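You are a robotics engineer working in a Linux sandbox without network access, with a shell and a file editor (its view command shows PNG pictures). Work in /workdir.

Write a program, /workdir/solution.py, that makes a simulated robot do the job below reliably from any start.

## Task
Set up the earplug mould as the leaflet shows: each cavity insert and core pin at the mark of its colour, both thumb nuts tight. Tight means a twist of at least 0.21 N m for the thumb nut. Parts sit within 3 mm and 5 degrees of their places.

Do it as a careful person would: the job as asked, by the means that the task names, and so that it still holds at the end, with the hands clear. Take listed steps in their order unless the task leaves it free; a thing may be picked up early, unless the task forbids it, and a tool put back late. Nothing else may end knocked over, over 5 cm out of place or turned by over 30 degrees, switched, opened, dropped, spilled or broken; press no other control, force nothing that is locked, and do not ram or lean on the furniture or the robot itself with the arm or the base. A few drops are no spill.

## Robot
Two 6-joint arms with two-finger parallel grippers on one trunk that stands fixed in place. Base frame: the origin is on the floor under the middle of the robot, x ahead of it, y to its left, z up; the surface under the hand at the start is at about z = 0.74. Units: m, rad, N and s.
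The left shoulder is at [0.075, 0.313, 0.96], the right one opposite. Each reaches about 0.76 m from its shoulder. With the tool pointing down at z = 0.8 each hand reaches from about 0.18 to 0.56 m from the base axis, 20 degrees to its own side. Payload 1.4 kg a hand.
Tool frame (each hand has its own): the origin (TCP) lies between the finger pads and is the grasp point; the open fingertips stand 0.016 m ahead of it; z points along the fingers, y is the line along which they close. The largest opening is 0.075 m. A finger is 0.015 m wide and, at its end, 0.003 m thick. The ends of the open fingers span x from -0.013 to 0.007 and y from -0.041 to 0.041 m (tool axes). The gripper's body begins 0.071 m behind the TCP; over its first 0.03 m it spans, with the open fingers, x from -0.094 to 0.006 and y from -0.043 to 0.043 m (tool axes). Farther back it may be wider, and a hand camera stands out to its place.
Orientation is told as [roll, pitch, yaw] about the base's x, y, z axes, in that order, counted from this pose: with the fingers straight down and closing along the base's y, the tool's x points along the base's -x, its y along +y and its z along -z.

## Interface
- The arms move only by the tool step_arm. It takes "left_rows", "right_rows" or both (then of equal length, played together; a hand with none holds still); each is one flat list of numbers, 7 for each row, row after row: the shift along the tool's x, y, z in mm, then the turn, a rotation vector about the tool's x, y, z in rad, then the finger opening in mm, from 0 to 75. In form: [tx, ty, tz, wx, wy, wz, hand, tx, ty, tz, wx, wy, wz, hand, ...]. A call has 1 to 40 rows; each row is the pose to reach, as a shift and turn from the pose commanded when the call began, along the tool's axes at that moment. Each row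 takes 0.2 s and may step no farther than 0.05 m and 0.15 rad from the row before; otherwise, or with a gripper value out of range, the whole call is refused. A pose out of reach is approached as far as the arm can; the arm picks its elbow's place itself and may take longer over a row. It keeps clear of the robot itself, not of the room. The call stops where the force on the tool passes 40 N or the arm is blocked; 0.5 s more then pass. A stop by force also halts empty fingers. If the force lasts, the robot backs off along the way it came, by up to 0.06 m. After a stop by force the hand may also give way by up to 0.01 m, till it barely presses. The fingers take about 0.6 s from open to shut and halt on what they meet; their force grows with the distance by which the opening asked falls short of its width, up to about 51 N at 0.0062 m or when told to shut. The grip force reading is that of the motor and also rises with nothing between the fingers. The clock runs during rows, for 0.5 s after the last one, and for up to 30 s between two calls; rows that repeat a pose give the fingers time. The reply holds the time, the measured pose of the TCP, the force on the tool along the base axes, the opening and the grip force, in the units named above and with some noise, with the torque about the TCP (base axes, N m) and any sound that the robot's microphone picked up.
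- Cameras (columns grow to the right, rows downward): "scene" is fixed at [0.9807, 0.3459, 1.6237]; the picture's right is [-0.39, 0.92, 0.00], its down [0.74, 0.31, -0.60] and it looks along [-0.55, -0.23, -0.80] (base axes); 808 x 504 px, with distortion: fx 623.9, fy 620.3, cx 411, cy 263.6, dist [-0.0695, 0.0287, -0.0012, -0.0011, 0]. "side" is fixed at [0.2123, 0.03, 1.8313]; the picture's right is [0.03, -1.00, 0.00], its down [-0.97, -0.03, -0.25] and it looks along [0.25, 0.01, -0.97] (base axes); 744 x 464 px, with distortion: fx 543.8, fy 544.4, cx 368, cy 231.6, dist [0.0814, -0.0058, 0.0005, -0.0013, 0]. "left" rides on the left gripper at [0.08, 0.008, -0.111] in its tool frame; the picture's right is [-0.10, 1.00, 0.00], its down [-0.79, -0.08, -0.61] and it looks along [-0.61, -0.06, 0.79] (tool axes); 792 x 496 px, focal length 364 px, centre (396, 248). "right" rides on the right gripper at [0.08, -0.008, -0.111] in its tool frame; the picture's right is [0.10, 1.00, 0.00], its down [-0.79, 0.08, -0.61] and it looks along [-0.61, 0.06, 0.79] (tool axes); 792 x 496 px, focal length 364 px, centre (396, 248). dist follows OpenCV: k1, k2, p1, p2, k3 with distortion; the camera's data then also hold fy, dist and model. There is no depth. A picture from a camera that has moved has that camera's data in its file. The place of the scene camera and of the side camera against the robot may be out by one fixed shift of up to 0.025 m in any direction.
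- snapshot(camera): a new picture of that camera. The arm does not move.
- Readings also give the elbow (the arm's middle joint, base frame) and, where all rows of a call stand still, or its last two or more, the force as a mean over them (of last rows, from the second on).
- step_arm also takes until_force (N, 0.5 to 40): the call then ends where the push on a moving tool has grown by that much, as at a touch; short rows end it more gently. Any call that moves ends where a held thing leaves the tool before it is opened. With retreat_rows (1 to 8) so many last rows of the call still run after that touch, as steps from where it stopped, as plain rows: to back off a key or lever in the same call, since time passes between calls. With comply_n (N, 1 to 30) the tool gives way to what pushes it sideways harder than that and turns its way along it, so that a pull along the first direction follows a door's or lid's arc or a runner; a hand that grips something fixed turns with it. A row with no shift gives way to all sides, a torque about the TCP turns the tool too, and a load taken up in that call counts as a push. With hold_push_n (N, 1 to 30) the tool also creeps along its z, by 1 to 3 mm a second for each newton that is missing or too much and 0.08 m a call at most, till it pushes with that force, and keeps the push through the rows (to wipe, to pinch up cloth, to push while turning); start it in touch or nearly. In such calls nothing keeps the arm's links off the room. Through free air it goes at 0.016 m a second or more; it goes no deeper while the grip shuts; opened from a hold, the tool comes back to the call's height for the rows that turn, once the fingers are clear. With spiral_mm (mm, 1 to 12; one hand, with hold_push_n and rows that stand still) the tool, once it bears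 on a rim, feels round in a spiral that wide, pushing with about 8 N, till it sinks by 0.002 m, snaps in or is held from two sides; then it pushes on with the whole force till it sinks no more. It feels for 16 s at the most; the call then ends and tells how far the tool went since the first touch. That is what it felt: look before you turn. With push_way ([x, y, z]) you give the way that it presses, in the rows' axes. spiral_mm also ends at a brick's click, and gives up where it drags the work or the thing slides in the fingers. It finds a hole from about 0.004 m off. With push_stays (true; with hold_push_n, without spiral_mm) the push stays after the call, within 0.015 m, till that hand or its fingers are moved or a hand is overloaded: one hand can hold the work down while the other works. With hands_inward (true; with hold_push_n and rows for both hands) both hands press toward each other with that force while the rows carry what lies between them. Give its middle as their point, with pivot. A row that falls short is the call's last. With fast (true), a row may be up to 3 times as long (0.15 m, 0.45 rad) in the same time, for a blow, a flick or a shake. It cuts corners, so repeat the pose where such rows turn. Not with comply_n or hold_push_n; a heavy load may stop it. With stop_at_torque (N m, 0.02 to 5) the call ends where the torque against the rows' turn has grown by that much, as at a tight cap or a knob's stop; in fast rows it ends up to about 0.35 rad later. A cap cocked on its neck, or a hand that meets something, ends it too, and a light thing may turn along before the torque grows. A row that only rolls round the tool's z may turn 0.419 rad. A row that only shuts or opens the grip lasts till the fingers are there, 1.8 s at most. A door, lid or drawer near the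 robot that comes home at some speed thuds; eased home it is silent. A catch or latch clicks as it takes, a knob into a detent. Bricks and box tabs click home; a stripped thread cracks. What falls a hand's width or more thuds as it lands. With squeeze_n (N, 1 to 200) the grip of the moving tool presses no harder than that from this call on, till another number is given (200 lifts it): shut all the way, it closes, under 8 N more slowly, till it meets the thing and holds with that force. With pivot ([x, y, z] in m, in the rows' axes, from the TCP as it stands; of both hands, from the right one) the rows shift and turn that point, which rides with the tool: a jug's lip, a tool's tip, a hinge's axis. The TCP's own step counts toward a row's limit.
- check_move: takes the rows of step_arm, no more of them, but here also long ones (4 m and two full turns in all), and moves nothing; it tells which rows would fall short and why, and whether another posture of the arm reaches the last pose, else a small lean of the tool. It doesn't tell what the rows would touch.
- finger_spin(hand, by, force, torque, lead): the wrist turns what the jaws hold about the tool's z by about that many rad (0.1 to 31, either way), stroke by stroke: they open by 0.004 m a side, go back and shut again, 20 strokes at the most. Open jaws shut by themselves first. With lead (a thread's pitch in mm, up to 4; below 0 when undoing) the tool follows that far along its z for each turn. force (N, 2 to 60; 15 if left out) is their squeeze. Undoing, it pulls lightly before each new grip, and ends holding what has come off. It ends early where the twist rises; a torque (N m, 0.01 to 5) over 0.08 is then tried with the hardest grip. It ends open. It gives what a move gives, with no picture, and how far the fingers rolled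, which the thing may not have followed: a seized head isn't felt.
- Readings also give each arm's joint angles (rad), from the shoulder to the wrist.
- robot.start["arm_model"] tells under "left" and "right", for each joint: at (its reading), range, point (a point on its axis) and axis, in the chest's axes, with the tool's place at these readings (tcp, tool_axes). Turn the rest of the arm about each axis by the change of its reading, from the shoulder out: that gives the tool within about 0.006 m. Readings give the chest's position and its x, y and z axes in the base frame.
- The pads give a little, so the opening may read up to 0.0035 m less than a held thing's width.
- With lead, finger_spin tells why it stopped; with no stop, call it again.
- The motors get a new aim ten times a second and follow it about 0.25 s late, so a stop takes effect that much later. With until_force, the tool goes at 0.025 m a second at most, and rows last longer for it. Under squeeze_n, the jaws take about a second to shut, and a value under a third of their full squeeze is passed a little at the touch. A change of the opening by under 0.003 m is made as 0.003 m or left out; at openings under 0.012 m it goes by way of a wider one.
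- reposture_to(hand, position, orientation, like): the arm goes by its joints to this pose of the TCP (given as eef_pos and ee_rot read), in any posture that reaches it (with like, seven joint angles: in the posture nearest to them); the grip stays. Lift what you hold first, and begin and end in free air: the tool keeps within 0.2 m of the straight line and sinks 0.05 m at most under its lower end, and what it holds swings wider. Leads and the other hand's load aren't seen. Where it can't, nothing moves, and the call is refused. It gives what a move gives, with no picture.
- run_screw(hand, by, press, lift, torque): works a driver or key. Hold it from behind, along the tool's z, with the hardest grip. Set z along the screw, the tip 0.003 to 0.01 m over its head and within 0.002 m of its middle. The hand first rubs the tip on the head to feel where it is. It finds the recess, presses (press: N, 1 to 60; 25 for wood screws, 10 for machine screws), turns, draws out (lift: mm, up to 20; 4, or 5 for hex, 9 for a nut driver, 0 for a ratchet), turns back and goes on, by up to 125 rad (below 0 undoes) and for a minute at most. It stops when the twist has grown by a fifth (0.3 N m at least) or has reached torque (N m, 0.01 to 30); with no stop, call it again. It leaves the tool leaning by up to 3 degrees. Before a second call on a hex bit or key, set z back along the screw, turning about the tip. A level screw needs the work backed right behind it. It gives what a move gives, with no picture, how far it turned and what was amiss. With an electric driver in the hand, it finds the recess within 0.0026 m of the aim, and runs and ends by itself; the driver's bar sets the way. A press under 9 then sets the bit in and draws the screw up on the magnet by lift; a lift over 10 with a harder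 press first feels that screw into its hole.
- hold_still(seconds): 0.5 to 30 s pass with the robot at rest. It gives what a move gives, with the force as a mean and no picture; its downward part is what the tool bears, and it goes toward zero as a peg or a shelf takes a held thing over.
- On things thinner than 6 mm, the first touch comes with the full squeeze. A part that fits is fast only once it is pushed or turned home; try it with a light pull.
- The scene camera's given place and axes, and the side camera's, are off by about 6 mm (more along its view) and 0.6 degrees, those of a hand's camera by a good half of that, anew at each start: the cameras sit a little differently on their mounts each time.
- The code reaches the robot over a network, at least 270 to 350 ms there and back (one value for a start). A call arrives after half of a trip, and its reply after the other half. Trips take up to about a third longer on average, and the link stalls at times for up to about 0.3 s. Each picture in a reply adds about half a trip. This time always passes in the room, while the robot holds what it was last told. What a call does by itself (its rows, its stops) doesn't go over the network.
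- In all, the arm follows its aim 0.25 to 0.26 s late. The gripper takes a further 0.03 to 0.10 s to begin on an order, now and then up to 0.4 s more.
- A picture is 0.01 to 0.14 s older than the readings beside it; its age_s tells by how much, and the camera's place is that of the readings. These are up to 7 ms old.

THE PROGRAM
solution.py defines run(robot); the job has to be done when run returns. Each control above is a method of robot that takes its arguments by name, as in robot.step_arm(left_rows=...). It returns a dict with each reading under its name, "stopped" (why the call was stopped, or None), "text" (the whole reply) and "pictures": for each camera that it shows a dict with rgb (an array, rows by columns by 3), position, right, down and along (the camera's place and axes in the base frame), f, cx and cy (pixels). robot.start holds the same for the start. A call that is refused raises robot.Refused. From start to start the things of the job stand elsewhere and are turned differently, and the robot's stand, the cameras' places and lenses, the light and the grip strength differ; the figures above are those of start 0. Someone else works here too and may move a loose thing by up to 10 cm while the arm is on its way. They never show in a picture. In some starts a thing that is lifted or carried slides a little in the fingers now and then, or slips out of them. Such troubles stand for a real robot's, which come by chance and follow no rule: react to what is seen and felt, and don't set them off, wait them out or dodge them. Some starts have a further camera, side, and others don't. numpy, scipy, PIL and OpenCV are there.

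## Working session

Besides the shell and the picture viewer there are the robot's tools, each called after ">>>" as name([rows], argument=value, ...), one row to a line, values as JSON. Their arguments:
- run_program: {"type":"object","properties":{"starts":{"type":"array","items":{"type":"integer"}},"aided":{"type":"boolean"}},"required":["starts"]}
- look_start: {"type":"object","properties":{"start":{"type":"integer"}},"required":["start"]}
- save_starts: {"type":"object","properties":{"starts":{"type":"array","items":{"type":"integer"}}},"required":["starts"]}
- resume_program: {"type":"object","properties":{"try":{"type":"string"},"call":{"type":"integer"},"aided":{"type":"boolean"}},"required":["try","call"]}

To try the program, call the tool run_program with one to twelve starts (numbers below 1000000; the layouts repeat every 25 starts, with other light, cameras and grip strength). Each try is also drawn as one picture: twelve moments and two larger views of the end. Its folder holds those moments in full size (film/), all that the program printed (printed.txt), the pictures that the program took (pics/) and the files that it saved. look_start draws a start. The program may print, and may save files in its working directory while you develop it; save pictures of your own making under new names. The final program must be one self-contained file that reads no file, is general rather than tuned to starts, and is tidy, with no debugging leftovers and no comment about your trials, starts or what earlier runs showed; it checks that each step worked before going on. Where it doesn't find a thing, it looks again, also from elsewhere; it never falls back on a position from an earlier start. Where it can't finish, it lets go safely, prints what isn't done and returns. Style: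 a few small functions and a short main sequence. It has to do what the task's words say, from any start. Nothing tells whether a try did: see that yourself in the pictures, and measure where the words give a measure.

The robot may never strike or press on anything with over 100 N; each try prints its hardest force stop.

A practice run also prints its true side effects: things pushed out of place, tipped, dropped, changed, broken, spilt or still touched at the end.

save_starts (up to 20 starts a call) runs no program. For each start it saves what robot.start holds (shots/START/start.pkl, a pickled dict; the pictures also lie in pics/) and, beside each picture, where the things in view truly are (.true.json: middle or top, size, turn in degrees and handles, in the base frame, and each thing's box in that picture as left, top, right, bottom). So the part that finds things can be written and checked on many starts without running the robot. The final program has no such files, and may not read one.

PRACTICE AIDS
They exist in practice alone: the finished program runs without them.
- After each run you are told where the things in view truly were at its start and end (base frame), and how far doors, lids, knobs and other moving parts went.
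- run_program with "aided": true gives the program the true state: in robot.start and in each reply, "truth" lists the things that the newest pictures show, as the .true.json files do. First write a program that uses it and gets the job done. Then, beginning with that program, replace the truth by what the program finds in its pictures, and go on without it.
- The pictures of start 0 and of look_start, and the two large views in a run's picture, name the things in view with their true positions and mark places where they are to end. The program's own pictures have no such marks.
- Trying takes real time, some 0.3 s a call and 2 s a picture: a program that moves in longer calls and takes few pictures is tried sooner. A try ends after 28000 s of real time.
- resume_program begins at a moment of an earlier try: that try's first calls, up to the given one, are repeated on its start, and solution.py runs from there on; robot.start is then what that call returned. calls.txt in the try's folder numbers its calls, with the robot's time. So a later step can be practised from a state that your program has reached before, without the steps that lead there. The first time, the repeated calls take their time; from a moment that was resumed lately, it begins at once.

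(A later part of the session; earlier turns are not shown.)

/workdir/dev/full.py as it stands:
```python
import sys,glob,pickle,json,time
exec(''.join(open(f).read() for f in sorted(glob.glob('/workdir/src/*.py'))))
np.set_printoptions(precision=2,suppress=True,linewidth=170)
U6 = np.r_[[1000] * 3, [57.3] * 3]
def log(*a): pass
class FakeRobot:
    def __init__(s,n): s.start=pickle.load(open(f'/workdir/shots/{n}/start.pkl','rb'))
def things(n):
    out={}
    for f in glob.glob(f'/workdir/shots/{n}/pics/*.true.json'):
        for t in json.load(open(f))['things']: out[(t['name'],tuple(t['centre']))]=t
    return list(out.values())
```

```bash
cd /workdir; cat src/g_parts.py
```

```text
# ---------------------------------------------------------------- taking up the round parts

SLACK = 2.5 * MM
TURNS = np.array([0, 25, -25, 50, -50, 70, -70, 90, -90]) * DEG
# Points on a finger and on the underside of the hand, in tool axes.
FINGER_SKIN = np.array([(x, y, z) for z, back, front, thick in ((16, -5, 5, 3.6), (6, -13, 6, 4.5), (-4, -22, 7, 5.5),
                                                                (-14, -30, 8, 7), (-30, -40, 10, 16))
                        for x in np.linspace(back, front, 6) for y in (0, thick)]) * MM
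HAND_SKIN = np.array([(x, y, z) for x, z in ((-60, -60), (-94, -71), (-94, -101), (70, -85), (97, -98), (111, -116))
                      for y in np.linspace(-40, 40, 5)]) * MM


class Seat:
    """Where a part goes on the mould's uppermost plate.

    Counted up from that place, the part is a close fit from the height entry down, and the hand leaves it
    at the height rest. The fingers lean by lean degrees or more, so that the camera sees past them.
    """

    def __init__(self, part, place, entry, lean=0, rest=0.0):
        self.part, self.place, self.entry, self.lean, self.rest = part, np.array(place), entry, lean, rest
        self.tries = 0


def slant(grasp):
    """How far the fingers lean forward when the part that they hold so stands upright."""
    return np.arctan2(-grasp[0, 2], -grasp[2, 2])


def clearance(T, gap, posts):
    """How near the hand comes to the bench or to upright cylinders (x, y, top, radius)."""
    fingers = [apply(T, (FINGER_SKIN + Y * gap / 2) * [1, side, 1]) for side in (-1, 1)]
    hand = apply(T, HAND_SKIN)
    points, posts = np.vstack(fingers + [hand])[:, None], np.array(posts)
    apart = np.maximum(norm(points[..., :2] - posts[:, :2], axis=2) - posts[:, 3], points[..., 2] - posts[:, 2])
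    return min(apart.min(), hand[:, 2].min() - TABLE - 0.016)


def roomiest(arm, tools, gap, posts, rise, rank=lambda T: 0):
    """The first of these tool poses that is in reach and has room for the hand; None if none is in reach."""
    def order(T):
        room = clearance(T, gap, posts)
        return room < 0, rank(T) * (room >= 0), -min(room, 5 * MM)

    for T in sorted(tools, key=order):
        if arm.reaches(shifted(T, 0.012 * level(arm.bearing(T[:3, 3]))), rise) and arm.reaches(T):
            return T
    return None


def neighbours(picture, mould, point=None):
    """Upright cylinders that cover the mould and all coloured things but the one at point."""
    spots = picture.spots()
    if point is not None:
        own = picture.on_level(picture.project(point), TABLE + 0.026)
        spots = [spot for spot in spots if norm(spot - own) > 0.018]
    return [np.r_[spot[:2], TABLE + 0.042, 0.012] for spot in spots] + mould.posts()


def pinching(part, T, R):
    """The tool pose, turned nearly by R, that pinches a part at pose T square to its axis."""
    R = swing(R[:, 1], R[:, 1] - T[:3, 2] * (T[:3, 2] @ R[:, 1])) @ R
    tip = apply(T, part.pinch) + R[:, 2] * 0.004
    return pose(R, tip + Z * max(part.lowest(T) + 0.004 - tip[2], 0) - R[:, 2] * TIP)


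def least_slant(arm, mould, seat):
    """How far the fingers must lean to get to a seat."""
    tip = apply(mould.T, seat.place + seat.part.pinch - Z * 0.004)
    for turn in (0, -0.9 * arm.sign):
        T = pointing(arm, tip + 0.015 * level(arm.bearing(tip)), seat.lean, turn=turn, rise=0.07)
        if T is not None:
            return angle_between(T[:3, 2], -Z)
    raise Mishap(f"the place of the {seat.part.name} is out of reach")


def plan_grip(arm, mould, seat, T, posts):
    """The tool pose for taking up a part at T that comes nearest to suiting its seat; None if it is out of reach."""
    part, outward, least = seat.part, arm.bearing(T[:3, 3]), least_slant(arm, mould, seat)

    def unhandy(tool):
        held, low, high = slant(inv(tool) @ T), max(least, 25 * DEG * (T[0, 3] > 0.52)), max(least, 36 * DEG)
        return round(max(low - held, held - high, 0) / (5 * DEG))

    axes = [facing(outward + turn, lean * DEG) for turn in np.roll(TURNS, 2 - 2 * seat.tries)
            for lean in sorted(range(-45, 46, 5), key=abs)]
    tools = [pinching(part, T, R) for R in axes if abs(R[:, 1] @ T[:3, 2]) < 0.35]
    tool = roomiest(arm, tools, part.width + 0.014, posts, 0.055, unhandy)
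    if tool is not None: log("  plan", part.name, T[:3, 3] * 1000, T[:3, 2], 'clear', round(clearance(tool, part.width + 0.014, posts) * 1000, 1), 'turn', round(wrap(heading(-tool[:3, 0]) - outward) / DEG), 'slant', round(slant(inv(tool) @ T) / DEG), tool[:3, 2])
    return tool


def loose_parts(picture, mould, part, likely=np.eye(3)):
    """The poses of such parts on the bench or on top of the mould, but for those that have been fitted."""
    picture = picture.without([apply(mould.T, part.body + place) for other, place in mould.fitted if other is part])
    return find_rounds(picture, part, likely, [(TABLE + 0.004, on_bench), (mould.z, mould.lies_under)])


def hover(arm, mould, seat, T, picture):
    """Go over a part that a picture shows at T and look again; gives its pose and a grip, or None."""
    part, posts = seat.part, []
    for _ in range(3):
        posts = [post for post in posts if norm(post[:2] - T[:2, 3]) > 0.03]
        posts += neighbours(picture, mould, apply(T, part.middle))
        tool = plan_grip(arm, mould, seat, T, posts)
        if tool is None:
            break
        arm.gap = part.width + 0.014
        arm.travel(shifted(tool, Z * 0.045))
        picture, planned = arm.look(), T
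        found = loose_parts(picture, mould, part, T[:3, :3])
        if not found:
            break
        T = min(found, key=lambda seen: norm(offset(seen, planned)[:3]))
        if norm(offset(T, planned)[:3]) < 0.02 and angle_between(T[:3, 2], planned[:3, 2]) < 10 * DEG:
            return T, tool
    return None


def take_up(arm, part, T, tool):
    """Close in on a part from above, looking on the way, and lift it."""
    R = tool[:3, :3]
    for height, doubt in (0.033, 9 * MM), (0.016, 3 * MM), (0, 0.4 * MM):
        arm.move(shifted(pinching(part, T, R), Z * height), 0.005)
        picture = arm.look()
        fit = fit_round(picture, part.loose(T), T, by_sight(picture, T, doubt, 0.5 * DEG))
        log("  near", part.name, fit.T[:3, 3] * 1000, fit.T[:3, 2], round(fit.share(), 2))
        if fit.share() < 0.45:
            raise Mishap(f"the {part.name} is not between the fingers")
        T = fit.T
    if norm(offset(arm.T, pinching(part, T, R))[:3]) > 1.5 * MM:
        arm.settle(pinching(part, T, R), 1.2 * MM)
    arm.grip(0)
    log("  first grip", arm.opening)
    if arm.opening > part.width + (0.5 if part.loose(T) is part else -0.9) * MM:  # a rim or a holder is caught too
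        arm.grip(part.width + 0.01)
        arm.settle(shifted(arm.T, Z * 2.5 * MM))
    arm.pinch(part)
    grasp = inv(arm.T) @ T
    axis, pinch = unit(grasp[:3, 2] * [1, 0, 1]), apply(grasp, part.pinch) * [1, 0, 1]
    arm.held, arm.grasp = part, pose(swing(Z, axis), pinch - axis * part.pinch[2])
    arm.move(shifted(arm.T, Z * 0.04), 0.004)
    look_holding(arm, doubt=2 * MM)


def take_seen(arm, mould, seat, picture):
    """Take up a part that a picture shows; False if it shows none within reach."""
    for T in loose_parts(picture, mould, seat.part):
        plan = hover(arm, mould, seat, T, picture)
        if plan:
            take_up(arm, seat.part, *plan)
            return True
    return False


def fetch(arms, mould, seat):
    """Search the bench for a part and take it up."""
    for arm in arms:
        make_way(arms, arm)
        if any(take_seen(arm, mould, seat, picture) for picture in views(arm)):
            return
    raise Mishap(f"the {seat.part.name} is not to be seen within reach")


def put_down(arm, mould):
    """Set the held part on the bare bench, as upright as the hand can, or else with its top away from the middle."""
    part, lean = arm.held, slant(arm.grasp)
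    arm.travel(pose(facing(0), (0.27, 0.34 * arm.sign, 0.93)))
    posts, tools = neighbours(look_holding(arm), mould, apply(arm.T @ arm.grasp, part.middle)), []
    for share, x, y in itertools.product((1, 0.8, 0.6, 0), (0.3, 0.27), (0.33, 0.39, 0.27)):
        T = pose(facing(np.copysign(np.pi / 2, lean) * arm.sign, share * np.clip(lean, -45 * DEG, 45 * DEG)))
        tools.append(shifted(T, [x, y * arm.sign, TABLE - min(part.lowest(T @ arm.grasp), T[2, 2] * TIP - 0.004)]))
    tool = roomiest(arm, tools, min(part.width + 0.014, OPEN), posts, 0.05)
    if tool is None:
        raise Mishap(f"there is no place to put the {part.name} down")
    log("  put down", tool[:3, 3] * 1000, tool[:3, 2], (tool @ arm.grasp)[:3, 2])
    arm.travel(shifted(tool, Z * 0.03))
    arm.move(shifted(tool, -Z * MM), 0.003)
    arm.let_go(min(part.width + 0.014, OPEN), 0.05)


# ---------------------------------------------------------------- setting them in

def look_holding(arm, depth=-1.0, doubt=0.4 * MM):
    """A picture, from which the held part's place between the fingers is renewed."""
    picture, expected, part = arm.look(), arm.T @ arm.grasp, arm.held.sunk(depth)
    pinch = trusted(np.array([9, 0.5, 9]) * MM, np.array([0.5, 12, 0.5]) * DEG, arm.T[:3, :3])
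    fit = fit_edges(picture, part, expected, pinch + by_sight(picture, expected, doubt, 0.5 * DEG), (3, 2, 2))
    for turn in (0.5 * DEG, 12 * DEG):
        if fit.share() < 0.78:
            trust = pinch + by_sight(picture, expected, 4 * MM, turn)
            start = None if part is LID else fit_patch(picture, part, expected, trust, (16, 8, 5, 3)).T
            slid = fit_edges(picture, part, expected, trust, (12, 8, 5, 3, 2) if part is LID else (3, 2, 2), start)
            log("   loose", round(fit.share(), 2), round(slid.share(), 2))
            fit = slid if slid.share() > fit.share() + 0.15 else fit
    log("   held", offset(inv(arm.T) @ fit.T, arm.grasp) * U6, round(fit.share(), 2))
    picture.hide([apply(fit.T, arm.held.body)])
    arm.grasp = inv(arm.T) @ fit.T
    return picture


def over_seat(arm, mould, place, R=None):
    """The tool pose, nearly turned by R, that stands the held part at a place of the mould."""
    R = mould.T[:3, :3] @ arm.grasp[:3, :3].T if R is None else swing(R @ arm.grasp[:3, 2], mould.T[:3, 2]) @ R
    return pose(R, apply(mould.T, place) - R @ arm.grasp[:3, 3])


def standing(arm, mould, place):
    """Where the held part's foot is, counted from a place of the mould."""
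    return apply(inv(mould.T) @ arm.T, arm.grasp[:3, 3]) - place


def watch(arm, mould, place):
    """Look at the held part and the mould; gives where the part stands against its place."""
    if not mould.track(look_holding(arm, -standing(arm, mould, np.zeros(3))[2])):
        raise Mishap("the mould is lost from sight")
    log("  at", standing(arm, mould, place) * 1000)
    return standing(arm, mould, place)


def in_view(arm, mould, T):
    """How many of the mould's edge points the camera would see past the fingers at T."""
    eye = T @ arm.mount
    rays = apply(inv(eye) @ mould.T, mould.plate.edges(apply(inv(mould.T), eye[:3, 3]))[0][:, :3])
    x, y = rays[:, 0] / rays[:, 2], rays[:, 1] / rays[:, 2]
    return np.sum((y > -0.65) & (y < np.abs(x) - 0.2))


def approach(arm, mould, seat):
    """Bring the held part over its seat, turned for a better view at each new try; gives the tool's axes."""
    place, height = seat.place + Z * seat.rest, seat.entry - seat.rest + 0.02
    outward = arm.bearing(apply(mould.T, place))
    axes = [facing(outward + turn * DEG, slant(arm.grasp)) for turn in range(-100, 101, 10)]
    tools = sorted((over_seat(arm, mould, place, R) for R in axes), key=lambda T: (
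        20 * abs(wrap(heading(-T[:3, 0]) - outward)) - min(in_view(arm, mould, T), 80 + 50 * seat.tries)))
    T = roomiest(arm, tools, arm.held.width + 0.007, mould.posts(), height + 0.03)
    if T is None:
        raise Mishap(f"the place of the {arm.held.name} is out of reach")
    R = T[:3, :3]
    log("  place", 'clear', clearance(T, arm.held.width + 0.007, mould.posts()), 'turn', wrap(heading(-R[:, 0]) - outward) / DEG, 'view', in_view(arm, mould, T), 'slant', slant(arm.grasp) / DEG)
    aloft = over_seat(arm, mould, place * [0.5, 0.5, 1] + Z * (height + 0.045), R)
    arm.travel(shifted(aloft, 0.025 * level(heading(-R[:, 0]))))
    if not mould.see(arm, look_holding(arm)):
        mould.overview(arm)
    arm.travel(over_seat(arm, mould, place + Z * height, R), 0.85)
    return R


def touch_down(arm, mould, mouth, R):
    """Stand the held part on the mouth of its hole."""
    for height in (7 * MM, 3 * MM):
        arm.move(over_seat(arm, mould, mouth + Z * height, R), 0.003)
        watch(arm, mould, mouth)
    arm.trim(over_seat(arm, mould, mouth, R), arm.grasp[:3, 3])
    arm.dip(max(standing(arm, mould, mouth)[2], 0) + 6 * MM)
    watch(arm, mould, mouth)
    log("  touch", standing(arm, mould, mouth)[2] * 1000)


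def seek(arm, mould, mouth):
    """Slide the held part about on the rim of its hole; True once it has dropped in."""
    effort = 1.5
    for count in range(10):
        at = standing(arm, mould, mouth)
        log("   seek", at * 1000, round(effort, 1))
        if at[2] < -4 * MM or norm(at[:2]) > 3.5 * MM:
            break
        goal = level(2.4 * count) * 0.45 * MM * count ** 0.5
        way = unit((goal - at) * [1, 1, 0])
        shove = mould.T[:3, :3] @ way * effort
        arm.bear(shifted(arm.T, -Z * 2 * MM), [shove * share - Z * 2.5 for share in (0.4, 0.7, 0.85, 1, 1)])
        short = (goal - standing(arm, mould, mouth)) @ way + 0.5 * MM
        effort = np.clip(effort + 300 * np.clip(short, -2 * MM, 2 * MM), 0.5, 4)
    return standing(arm, mould, mouth)[2] < -4 * MM


def work_down(arm, mould, place, R=None, sway=6, push=7):
    """Press the held part down its close fit, swaying it so that it does not bind; True once it is home."""
    home = over_seat(arm, mould, place - Z * 2 * MM, R)
    arm.follow(arm.path(home, 0.002) or [arm.q], free=False)
    for count in range(10):
        before = standing(arm, mould, place)[2]
        aside = level(1.1 * count) * sway * min(0.5 + count / 4, 1)
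        arm.bear(home, [aside * np.sin(turn * np.pi / 4) - Z * min(2 + count, push) for turn in range(1, 9)])
        height = standing(arm, mould, place)[2]
        log("   down", before * 1000, height * 1000)
        if height < 3.5 * MM and before - height < 0.4 * MM:
            return True
    return False


def is_home(arm, mould, place):
    """Whether the held part is seen to stand upright at its place."""
    at = watch(arm, mould, place)
    return norm(at[:2]) < 4 * MM and abs(at[2]) < SLACK and angle_between((arm.T @ arm.grasp)[:3, 2], Z) < 9 * DEG


def set_in(arm, mould, seat):
    """Lower the held part into its seat."""
    rest, R = seat.place + Z * seat.rest, approach(arm, mould, seat)
    for attempt in range(4):
        mouth = seat.place + Z * seat.entry + level(120 * DEG * attempt) * 0.8 * MM * (attempt > 0)
        watch(arm, mould, rest)
        touch_down(arm, mould, mouth, R)
        if seek(arm, mould, mouth) and work_down(arm, mould, rest, R) and is_home(arm, mould, rest):
            return
        arm.move(shifted(arm.T, Z * (0.015 - standing(arm, mould, mouth)[2])), 0.003)
    raise Mishap(f"the {seat.part.name} does not go in")


def sight_in(arm, mould, seat, heights):
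    """The height over its place at which a part fits a new picture best, and how well, from 0 to 2."""
    picture, part = arm.look(), seat.part
    column = np.vstack([part.body + seat.place, part.body + seat.place + Z * seat.entry])
    mould.track(picture.without([apply(mould.T, column)]))
    trust, sights = trusted(np.array([0.35, 0.35, 2.5]) * MM, 0.8 * DEG), []
    for place in seat.place + np.outer(heights, Z):
        fit = fit_edges(picture, part.sunk(-place[2]), mould.T @ pose(p=place), trust, (4, 3, 2, 2))
        at = apply(inv(mould.T), fit.T[:3, 3]) - seat.place
        sights.append((at[2], (fit.share() + picture.tinted(part, fit.T)) * (norm(at[:2]) < 2 * MM)))
    log(" seated", np.array(max(sights, key=lambda sight: sight[1])) * [1000, 1])
    return max(sights, key=lambda sight: sight[1])


def height_seen(arm, mould, seat):
    """How high over its place a part is seen to stand in its seat; None if it is not in it."""
    height, score = sight_in(arm, mould, seat, np.arange(0, seat.entry + 3 * MM, 2.5 * MM))
    return height if score > 1.35 else None


def check_seated(arm, mould, seat, rest):
    height = height_seen(arm, mould, seat)
    if height is None or height > rest + SLACK:
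        raise Mishap(f"the {seat.part.name} is not down in its place")
    return height


def left_in(arms, mould, seat):
    """How high an earlier try has left a part in its seat; None if it is not in it."""
    seat.tries += 1
    if seat.tries == 1 or holder(arms):
        return None
    make_way(arms, arms[0])
    mould.visit(arms[0], 0.12)
    mould.visit(arms[0], 0.075, TURNS[seat.tries - 2], seat.place * [1, 1, 0])
    return height_seen(arms[0], mould, seat)


def holder(arms):
    return next((arm for arm in arms if arm.held), None)


def take_anew(arms, mould, seat):
    arm = holder(arms)
    put_down(arm, mould)
    if not take_seen(arm, mould, seat, arm.look()):
        fetch(arms, mould, seat)


def handy_hold(arms, mould, seat):
    """The arm that holds a part so that it can go to its seat; if need be it is put down and taken anew."""
    if not holder(arms):
        fetch(arms, mould, seat)
    elif seat.tries % 3 == 0:
        take_anew(arms, mould, seat)
    for _ in range(4):
        arm = holder(arms)
        if least_slant(arm, mould, seat) - 12 * DEG < slant(arm.grasp) < 57 * DEG:
            return arm
        take_anew(arms, mould, seat)
    raise Mishap(f"the {seat.part.name} cannot be taken the right way up")


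def seat_part(arms, mould, seat):
    """Get a round part into its seat, from wherever it is; gives the height at which it stands there."""
    height, arm, part = left_in(arms, mould, seat), arms[0], seat.part
    if height is not None:
        if height < seat.rest + SLACK:
            return height
        T = mould.T @ pose(p=seat.place + Z * height)
        tool = plan_grip(arm, mould, seat, T, mould.posts())
        if tool is None:
            raise Mishap(f"the {part.name} sticks out of reach")
        arm.gap = part.width + 0.014
        arm.travel(shifted(tool, Z * 0.045))
        take_up(arm, part, T, tool)
    arm = handy_hold(arms, mould, seat)
    set_in(arm, mould, seat)
    arm.let_go(part.width + 0.007, 0.04)
    return check_seated(arm, mould, seat, seat.rest)


def fit_part(arms, mould, seat):
    seat_part(arms, mould, seat)
    mould.add(seat.part, seat.place)
```

```bash
cd /workdir; cat src/a_geometry.py src/b_shapes.py; ls runs | tail -15; ls dev exp
```

```text
"""Set up the earplug mould in the leaflet's order: inserts, lid, thumb nuts, core pins, nozzle.

Everything is found with the hand cameras, by fitting the known shapes of the parts to the edges in a picture.
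The same sights correct the arms' kinematics. The bolster is first drawn to where both arms get at it. Each part
is checked in a picture once it is set in, and a step that goes wrong is tried again from a fresh look.
"""
import copy
import itertools
from contextlib import suppress
from functools import partial

import cv2
import numpy as np
from scipy.optimize import least_squares
from scipy.spatial.transform import Rotation

MM = 0.001
DEG = np.pi / 180
X, Y, Z = np.eye(3)
DOWN = np.diag([-1.0, 1.0, -1.0])
inv = np.linalg.inv
norm = np.linalg.norm


# ---------------------------------------------------------------- geometry

def rot(vector):
    return cv2.Rodrigues(np.array(vector, float))[0]


def rotvec(R):
    return Rotation.from_matrix(R).as_rotvec()


def pose(R=np.eye(3), p=(0, 0, 0)):
    T = np.eye(4)
    T[:3, :3], T[:3, 3] = R, p
    return T


def apply(T, points):
    return np.asarray(points) @ T[:3, :3].T + T[:3, 3]


def nudged(T, step):
    """T shifted by step[:3] and turned about its own origin by step[3:]."""
    return pose(rot(step[3:]) @ T[:3, :3], T[:3, 3] + step[:3])


def shifted(T, shift):
    return pose(T[:3, :3], T[:3, 3] + shift)


def offset(T, origin):
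    """The step that nudges origin to T."""
    return np.r_[T[:3, 3] - origin[:3, 3], rotvec(T[:3, :3] @ origin[:3, :3].T)]


def unit(vector):
    return vector / np.maximum(norm(vector, axis=-1, keepdims=True), 1e-12)


def heading(vector):
    return np.arctan2(vector[1], vector[0])


def level(yaw):
    return np.array([np.cos(yaw), np.sin(yaw), 0.0])


def wrap(angle):
    return (angle + np.pi) % (2 * np.pi) - np.pi


def angle_between(a, b):
    return np.arctan2(norm(np.cross(a, b)), np.dot(a, b))


def swing(a, b):
    """The shortest turn that takes direction a to direction b."""
    return rot(unit(np.cross(a, b) + 1e-9 * Y) * angle_between(a, b))


def facing(yaw, lean=0.0, roll=0.0):
    """Tool axes: fingers down, leant forward by lean, the whole turned by yaw."""
    return rot(yaw * Z) @ rot(-lean * Y) @ rot(roll * X) @ DOWN


# ---------------------------------------------------------------- shapes of the things

TABLE = 0.74
COLOURS = ("green", "blue", "red", "purple")
HUES = {"red": (-16, 10), "orange": (10, 29), "brass": (29, 66), "green": (100, 160),
        "blue": (200, 242), "purple": (250, 300)}
ROW = dict(zip(COLOURS, np.array([-48, -16, 16, 48]) * MM))


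def line(a, b, count):
    """Edge points as rows of place and direction; the inside lies to their left."""
    a, b = np.array(a, float), np.array(b, float)
    t = np.linspace(0, 1, count + 2)[1:-1, None]
    return np.c_[(a + t * (b - a)) * MM, np.tile(unit(b - a), (count, 1))]


def rectangle(x, y, width, depth, counts, z=0.0):
    corners = [(x + i * width / 2, y + j * depth / 2, z) for i, j in ((-1, -1), (1, -1), (1, 1), (-1, 1))]
    return np.vstack([line(corners[i], corners[(i + 1) % 4], counts[i % 2]) for i in range(4)])


def circle(x, y, radius, count, z=0.0):
    a = np.arange(count) * 2 * np.pi / count
    return np.c_[np.c_[x + radius * np.cos(a), y + radius * np.sin(a), z + 0 * a] * MM, -np.sin(a), np.cos(a), 0 * a]


def turned(profile, x=0.0, y=0.0, count=48):
    """Points on a round body, from its (height, radius) profile."""
    return np.vstack([circle(x, y, radius, count, z)[:, :3] for z, radius in profile])


def box(low, high):
    return np.array(list(itertools.product(*zip(low, high)))) * MM


class Part:
    """A part's shape: body holds points on its hull, and tints holds points inside each of its colours."""

    def lowest(self, T):
        return apply(T, self.body)[:, 2].min()

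    def sunk(self, depth):
        return self


class Plate(Part):
    """A flat part with four colour marks; its origin is the middle of its top face."""

    def __init__(self, name, size, mark_y, mark_depth, holes):
        self.name, self.width, self.middle, self.posts = name, size[1] * MM, np.zeros(3), []
        self.body = box((-size[0] / 2, -size[1] / 2, -size[2]), (size[0] / 2, size[1] / 2, 0))
        self.marks = {c: np.array([ROW[c], mark_y * MM, 0]) for c in COLOURS}
        self.tints = {c: turned([(0, 2)], *self.marks[c][:2] / MM, 6) for c in COLOURS}
        self.groups = [(c, rectangle(ROW[c] / MM, mark_y, 24, mark_depth, (8, 5), 0.25)) for c in COLOURS]
        self.groups += [("hole", circle(x, y, r, 24 if r > 8 else 14)) for x, y, r in holes]
        self.groups += [("rim", rectangle(0, 0, size[0], size[1], (24, 8)))]

    def bearing(self, x, y, top, radius, rings=()):
        """This plate with an upright cylinder on it, whose top shows rings of these radii."""
        plate = copy.copy(self)
        plate.posts = self.posts + [np.array([x, y, top, radius]) * MM]
        plate.groups = self.groups + [("edge", circle(x, y, r, 24 if r > 8 else 14, top)) for r in rings]
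        return plate

    def edges(self, eye):
        """The edges that no post hides from eye, with their kinds."""
        edges = np.vstack([points for _, points in self.groups])
        kinds = np.array([kind for kind, points in self.groups for _ in points])
        for *centre, top, radius in self.posts:
            rise = top - edges[:, 2:3]
            run = (eye[:2] - edges[:, :2]) * rise / np.maximum(eye[2] - edges[:, 2:3], MM)
            share = np.sum((centre - edges[:, :2]) * run, axis=1) / (np.sum(run ** 2, axis=1) + 1e-12)
            nearest = edges[:, :2] + run * np.clip(share, 0, 1)[:, None]
            free = (rise[:, 0] < 0.5 * MM) | (norm(nearest - centre, axis=1) > radius + MM)
            edges, kinds = edges[free], kinds[free]
        return edges, kinds


TIP = 0.016
STUDS = [np.array([x, 4, 0]) * MM for x in (-88, 88)]
LID_SEAT = np.array([0, 4, 26]) * MM
BOLSTER = Plate("bolster", (210, 68, 26), -25, 14, [(ROW[c] / MM, -2, 12.25) for c in COLOURS])
LID = Plate("lid", (200, 56, 10), -21.5, 9,
            [(ROW[c] / MM, -6, 4.25) for c in COLOURS] + [(0, 17, 4.25), (-88, 0, 5.25), (88, 0, 5.25)])
SEATED_LID = LID
for stud_x in (-88, 88):
    BOLSTER = BOLSTER.bearing(stud_x, 4, 40.2, 5, [3.1]).bearing(stud_x, 4, 16.1, 10.2, [10.2])
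    SEATED_LID = SEATED_LID.bearing(stud_x, 0, 14.2, 4, [3.1])

# A finger in tool axes, with y counted outward from its pad: its outline and its bulk.
FINGER_OUTLINE = [((-22.5, 0, -5), (-5.2, 0, 15.6), 14), ((-5.2, 0, 15.6), (3.5, 0, 15.7), 8),
                  ((5, 3.6, 16), (8, 6.1, -12), 16)]
FINGER_BULK = [np.array([(-5, 0, 16), (4, 0, 16), (5, 3.6, 16), (8, 6.1, -12), (8, 0, -12), (-28, 0, -12)]) * MM,
               np.array([(8, 6.1, -12), (8, 0, -12), (-28, 0, -12), (-60, 0, -60), (13, 0, -60), (13, 32, -60)]) * MM]


class Round(Part):
    """A round part; its origin is the middle of its foot and its z runs up its axis.

    In mm: profile lists (height, radius) from the foot up, and from the height tint on it is coloured;
    bores lists (height, radius) of the holes in its ends, and pinch is the height at which the fingers take it.
    A part that cannot stand by itself comes in a holder that is sleeve deep.
    """

    def __init__(self, name, colour, profile, pinch, bores=(), tint=0.0, sleeve=0.0):
        self.name, self.colour, self.profile = name, colour, np.array(profile, float)
        self.height, self.width = profile[-1][0] * MM, 2 * self.profile[:, 1].max() * MM
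        self.pinch, self.sleeve, self.tint, self.floor = Z * pinch * MM, sleeve * MM, (tint - 0.1) * MM, -1
        self.body = turned(profile, count=16)
        self.patch = turned([(z, r) for z, r in profile if z >= tint])
        self.tints = {colour: turned([(profile[-1][0], 0.88 * profile[-1][1])], count=16)}
        self.top_rings = [r for z, r in (profile[-1], *bores) if z]
        slopes = np.arctan2(*np.diff(self.profile, axis=0).T)
        rings = [*self.profile[np.r_[True, np.abs(np.diff(slopes)) > 0.7, True]], *bores]
        self.rings = np.vstack([circle(0, 0, r, int(12 + 2 * r), z) for z, r in rings])

    @property
    def middle(self):
        return self.patch.mean(axis=0)

    def sunk(self, depth):
        """This part with its foot out of sight in a hole."""
        part = copy.copy(self)
        part.floor, part.patch = depth, np.maximum(self.patch, [-1, -1, depth])
        return part

    def loose(self, T):
        """This part as it shows when it waits at pose T."""
        return self.sunk(self.sleeve) if self.sleeve and T[2, 2] > 0.9 else self

    def edges(self, eye):
        """The rings and flanks that can be seen from eye, with their kinds."""
        edges = [self.rings]
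        for (z0, r0), (z1, r1) in zip(self.profile, self.profile[1:]):
            if z1 - z0 > 3:
                reach = (r0 + (r1 - r0) / (z1 - z0) * (eye[2] / MM - z0)) * MM / norm(eye[:2])
                for side in (-1, 1) * int(abs(reach) < 1):
                    out = level(heading(eye) + side * np.arccos(reach))
                    edges.append(line(out * r0 + Z * z0, out * r1 + Z * z1, int((z1 - z0) / 2)))
        edges = np.vstack(edges)
        rays = edges[:, None, :3] / MM + unit(eye - edges[:, None, :3]) * np.geomspace(0.6, 45, 25)[:, None]
        radius = np.interp(rays[..., 2], *self.profile.T, left=0, right=0)
        free = np.all(norm(rays[..., :2], axis=2) > radius - 0.05, axis=1) & (edges[:, 2] > self.floor)
        return edges[free], np.where(edges[free, 2] > self.tint, "edge", "rim")


INSERTS = {c: Round(c + " insert", c, [(0, 10), (2, 12), (27.3, 12), (28, 11.45)], pinch=21, bores=[(28, bore)])
           for c, bore in zip(COLOURS, (4.85, 5.45, 6.1, 6.7))}
PIN = [(0, 1), (2.2, 2.15), (13, 2.15), (13, 3.95), (22, 3.95), (22, 8), (34, 8), (36, 6.8)]
PINS = {c: Round(c + " pin", c, PIN, pinch=30.5, tint=22, sleeve=21.5) for c in COLOURS}
NUT = Round("thumb nut", "brass", [(0, 9), (5.7, 9), (5.7, 13.65), (16, 13.3)], pinch=11.5,
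            bores=[(0, 4.95), (16, 4.45)])
NOZZLE = Round("nozzle", "orange", [(0, 2.85), (1.6, 3.8), (8.8, 3.8), (8.8, 6.8), (16.8, 9.9), (29, 10)],
               pinch=22, sleeve=9.5)
# The ways in which a round part may rest: upside down, upright, leaning or lying.
UPSIDE_DOWN = rot(np.pi * Y)
STANCES = [np.eye(3)] + [rot(yaw * DEG * Z) @ rot(tilt * DEG * Y)
                         for tilt in (17, 52, 72, 90) for yaw in range(0, 360, 30)]
068_start515
069_start502
069_start514
070_start514
071_start602
071_start611
071_start614
071_start616
071_start617
071_start618
071_start619
071_start621
071_start623
071_start624
072_start621
dev:
Ts.pkl
__pycache__
an1.py
an2.py
base.py
build.sh
cal.pkl
cal0.py
cal1.py
cal2.py
col.py
devtools.py
ed.py
edge.py
ends.py
final.py
final_061.py
final_064.py
final_068.py
final_071.py
fing0.py
fing1.py
fing2.py
fit0.py
fitp.py
fitp2.py
flip.py
flip2.py
flip3.py
flip4.py
fr.py
fr2.py
full.py
geo1.py
geo2.py
kin.py
lane.py
lib.py
m1.py
m2.py
m3.py
meas.py
mkdrop.sh
mkr.sh
mont.py
moved.py
mv.py
pinch.py
pres.pkl
pres.py
pres2.py
prof.py
prof2.py
q1.py
q2.py
q3.py
q4.py
q5.py
q6.py
q7.py
q8.py
q9.py
reach.py
reachmap.py
rng.py
sheet.py
sm.py
sol_037.py
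sol_039.py
src_042
src_045
src_046
src_053
src_057
src_061
src_064
src_068
src_071
t1.py
touch.py
towfit.py
towsim.py
towsim2.py
towsim3.py
towsim4.py
towsim5.py
towsim6.py
trk.py
trk2.py
v.py
vt.py
vv.py
z1.py
z2.py
z3.py
z4.py
zoom.py

exp:
drop.py
e1.py
e10.py
e11.py
e12.py
e13.py
e14.py
e15.py
e16.py
e2.py
e3.py
e4.py
e5.py
e6.py
e7.py
e8.py
e9.py
full.py
lid2.py
rdrop.py
tow.py
```

```bash
cd /workdir; ls runs/072_start621 runs/071_start621; cat runs/071_start621/printed.txt; cat exp/full.py dev/build.sh dev/mkdrop.sh; cat dev/devtools.py; cat dev/meas.py
```

```text
runs/071_start621:
calls.txt
film
film.png
pics
printed.txt
solution.py

runs/072_start621:
calls.txt
film
film.png
pics
printed.txt
solution.py
trouble: the thumb nut does not come tight
trouble: the right arm stopped in row 4 (right hand): the force on the tool passed its limit at 43 N (the readings are from after the stop); the commanded pose is now the measured one
trouble: the right arm stopped in row 21 (right hand): the force on the tool passed its limit at 40 N (the readings are from after the stop); the commanded pose is now the measured one
trouble: the right arm stopped in row 4 (right hand): the force on the tool passed its limit at 46 N (the readings are from after the stop); the commanded pose is now the measured one
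trouble: the right arm stopped in row 15 (right hand): the force on the tool passed its limit at 40 N (the readings are from after the stop); the commanded pose is now the measured one
trouble: the right arm stopped in row 24 (right hand): the force on the tool passed its limit at 40 N (the readings are from after the stop); the commanded pose is now the measured one
not done: first thumb nut, second thumb nut, green pin, blue pin, red pin, purple pin, nozzle
_persist = persist
def persist(step, arms):
    robot = arms[0].robot
    if hasattr(step, 'func'):
        log("STEP", step.func.__name__, step.args[2].part.name if len(step.args) > 2 else '', 'call', robot._n - 1)
        checkpoint(robot, 'c%d' % (robot._n - 1), arms, step.args[1], quiet=True)
    return _persist(step, arms)
_run = run
def run(robot):
    try: _run(robot)
    finally: save()
#!/bin/bash
# build.sh [experiment.py]
cd /workdir
cat src/*.py > solution.py
if [ -n "$1" ]; then cat dev/devtools.py "$1" >> solution.py; fi
python3 -c "import ast;ast.parse(open('/workdir/solution.py').read())"
#!/bin/bash
# mkdrop.sh "PLAN" [checkpoint first_step last_step]
cd /workdir
{ cat exp/full.py; sed "1d; s/__PLAN__/$1/" exp/drop.py
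if [ -n "$2" ]; then cat <<EOT
def run(robot):
    try:
        arms, mould = restore(robot, '/workdir/runs/$2.pkl')
        for name, step in list(steps(arms, mould))[$3:$4 + 1]:
            print(name, persist(step, arms))
    finally: save()
EOT
fi; } > /tmp/drop_exp.py
dev/build.sh /tmp/drop_exp.py


# ---- development only
import pickle, time
np.set_printoptions(precision=2, suppress=True, linewidth=170)
U6 = np.r_[[1000] * 3, [57.3] * 3]
SHOTS, MOVES, LOG = [], [], []
def log(*a):
    LOG.append(f"[{len(SHOTS) - 1}] " + " ".join(str(x) for x in a))
_look = Arm.look
def look_logged(self):
    p = _look(self)
    p.info = dict(side=self.side, T=self.T, camera=p.camera, opening=self.opening, time=self.reply["time"], q=self.q, n=len(SHOTS),
                  call=self.robot._n - 1, grasp=self.grasp, held=getattr(self.held, 'name', None), mould=None if not MOULD else (MOULD[0].T, MOULD[0].plate.__dict__, MOULD[0].trust))
    SHOTS.append(p.info)
    return p
Arm.look = look_logged
MOULD = []
_minit = Mould.__init__
def minit(self):
    _minit(self); MOULD[:] = [self]
Mould.__init__ = minit
_follow = Arm.follow
def follow_logged(self, path, force=(0, 0, 0), free=True, **k):
    before, lag = self.q.copy(), self.lag.copy()
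    aims, way = self.aims(path, force)
    _follow(self, path, force, free, **k)
    MOVES.append(dict(side=self.side, before=before, path=np.array(path), aim=aims[-1], way=way, q=self.q.copy(), free=free, force=force, lag=lag,
                      motor=np.array(self.reply[self.side + "_joint angles"])[JOINTS], levers=self.levers(self.q), held=getattr(self.held, 'name', None)))
Arm.follow = follow_logged
def save():
    pickle.dump(SHOTS, open('shots.pkl', 'wb')); pickle.dump(MOVES, open('moves.pkl', 'wb')); open('log.txt', 'w').write("\n".join(LOG) + "\n")
def checkpoint(robot, name, arms, mould, quiet=False):
    state = dict(arms=[{k: getattr(v, 'name', v) if k in ('held',) else v for k, v in a.__dict__.items() if k not in ('robot', 'watched')} for a in arms],
                 mould={k: v.__dict__ if k == 'plate' else [(p.name, x) for p, x in v] if k == 'fitted' else v for k, v in mould.__dict__.items()})
    pickle.dump(state, open(name + '.pkl', 'wb'))
    if not quiet: print('CHECKPOINT', name, 'call', robot._n - 1)
def restore(robot, path):
    st = pickle.load(open(path, 'rb')); named = {p.name: p for p in [*INSERTS.values(), *PINS.values(), NUT, NOZZLE, LID, BOLSTER]}
    arms = []
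    for d in st['arms']:
        a = Arm.__new__(Arm); a.__dict__.update(d); a.robot, a.watched, a.held = robot, None, named.get(d['held']); arms.append(a)
    for a in arms: a.__dict__.setdefault('stray', np.zeros(3))
    m = Mould(); m.__dict__.update(st['mould']); m.fitted = [(named[p], x) for p, x in m.fitted]; m.plate = Plate.__new__(Plate); m.plate.__dict__.update(st['mould']['plate'])
    return arms, m
import sys, numpy as np
for row in sys.stdin:
    if not row.strip(): continue
    s,t=row.split(':')
    b,r,l,n,u=[np.array(x.split(),float) for x in t.split('|')]
    a=np.radians(b[2]); R=np.array([[np.cos(a),-np.sin(a)],[np.sin(a),np.cos(a)]]); loc=lambda p:(p.reshape(-1,2)-b[:2])@R
    e=np.linalg.norm(loc(r)-[(x,-2) for x in (-48,-16,16,48) for _ in (0,1)],axis=1)
    un=loc(u); eu=np.linalg.norm(np.c_[abs(un[:,0])-88,un[:,1]-4],axis=1)
    print(s,'inserts/pins %.1f lid %.1f (%.0f deg) nozzle %.1f nuts %.1f'%(e.max(),np.linalg.norm(loc(l[:2])-(0,4)),l[2]-b[2],np.linalg.norm(loc(n)-(0,21)),eu.max()))
```

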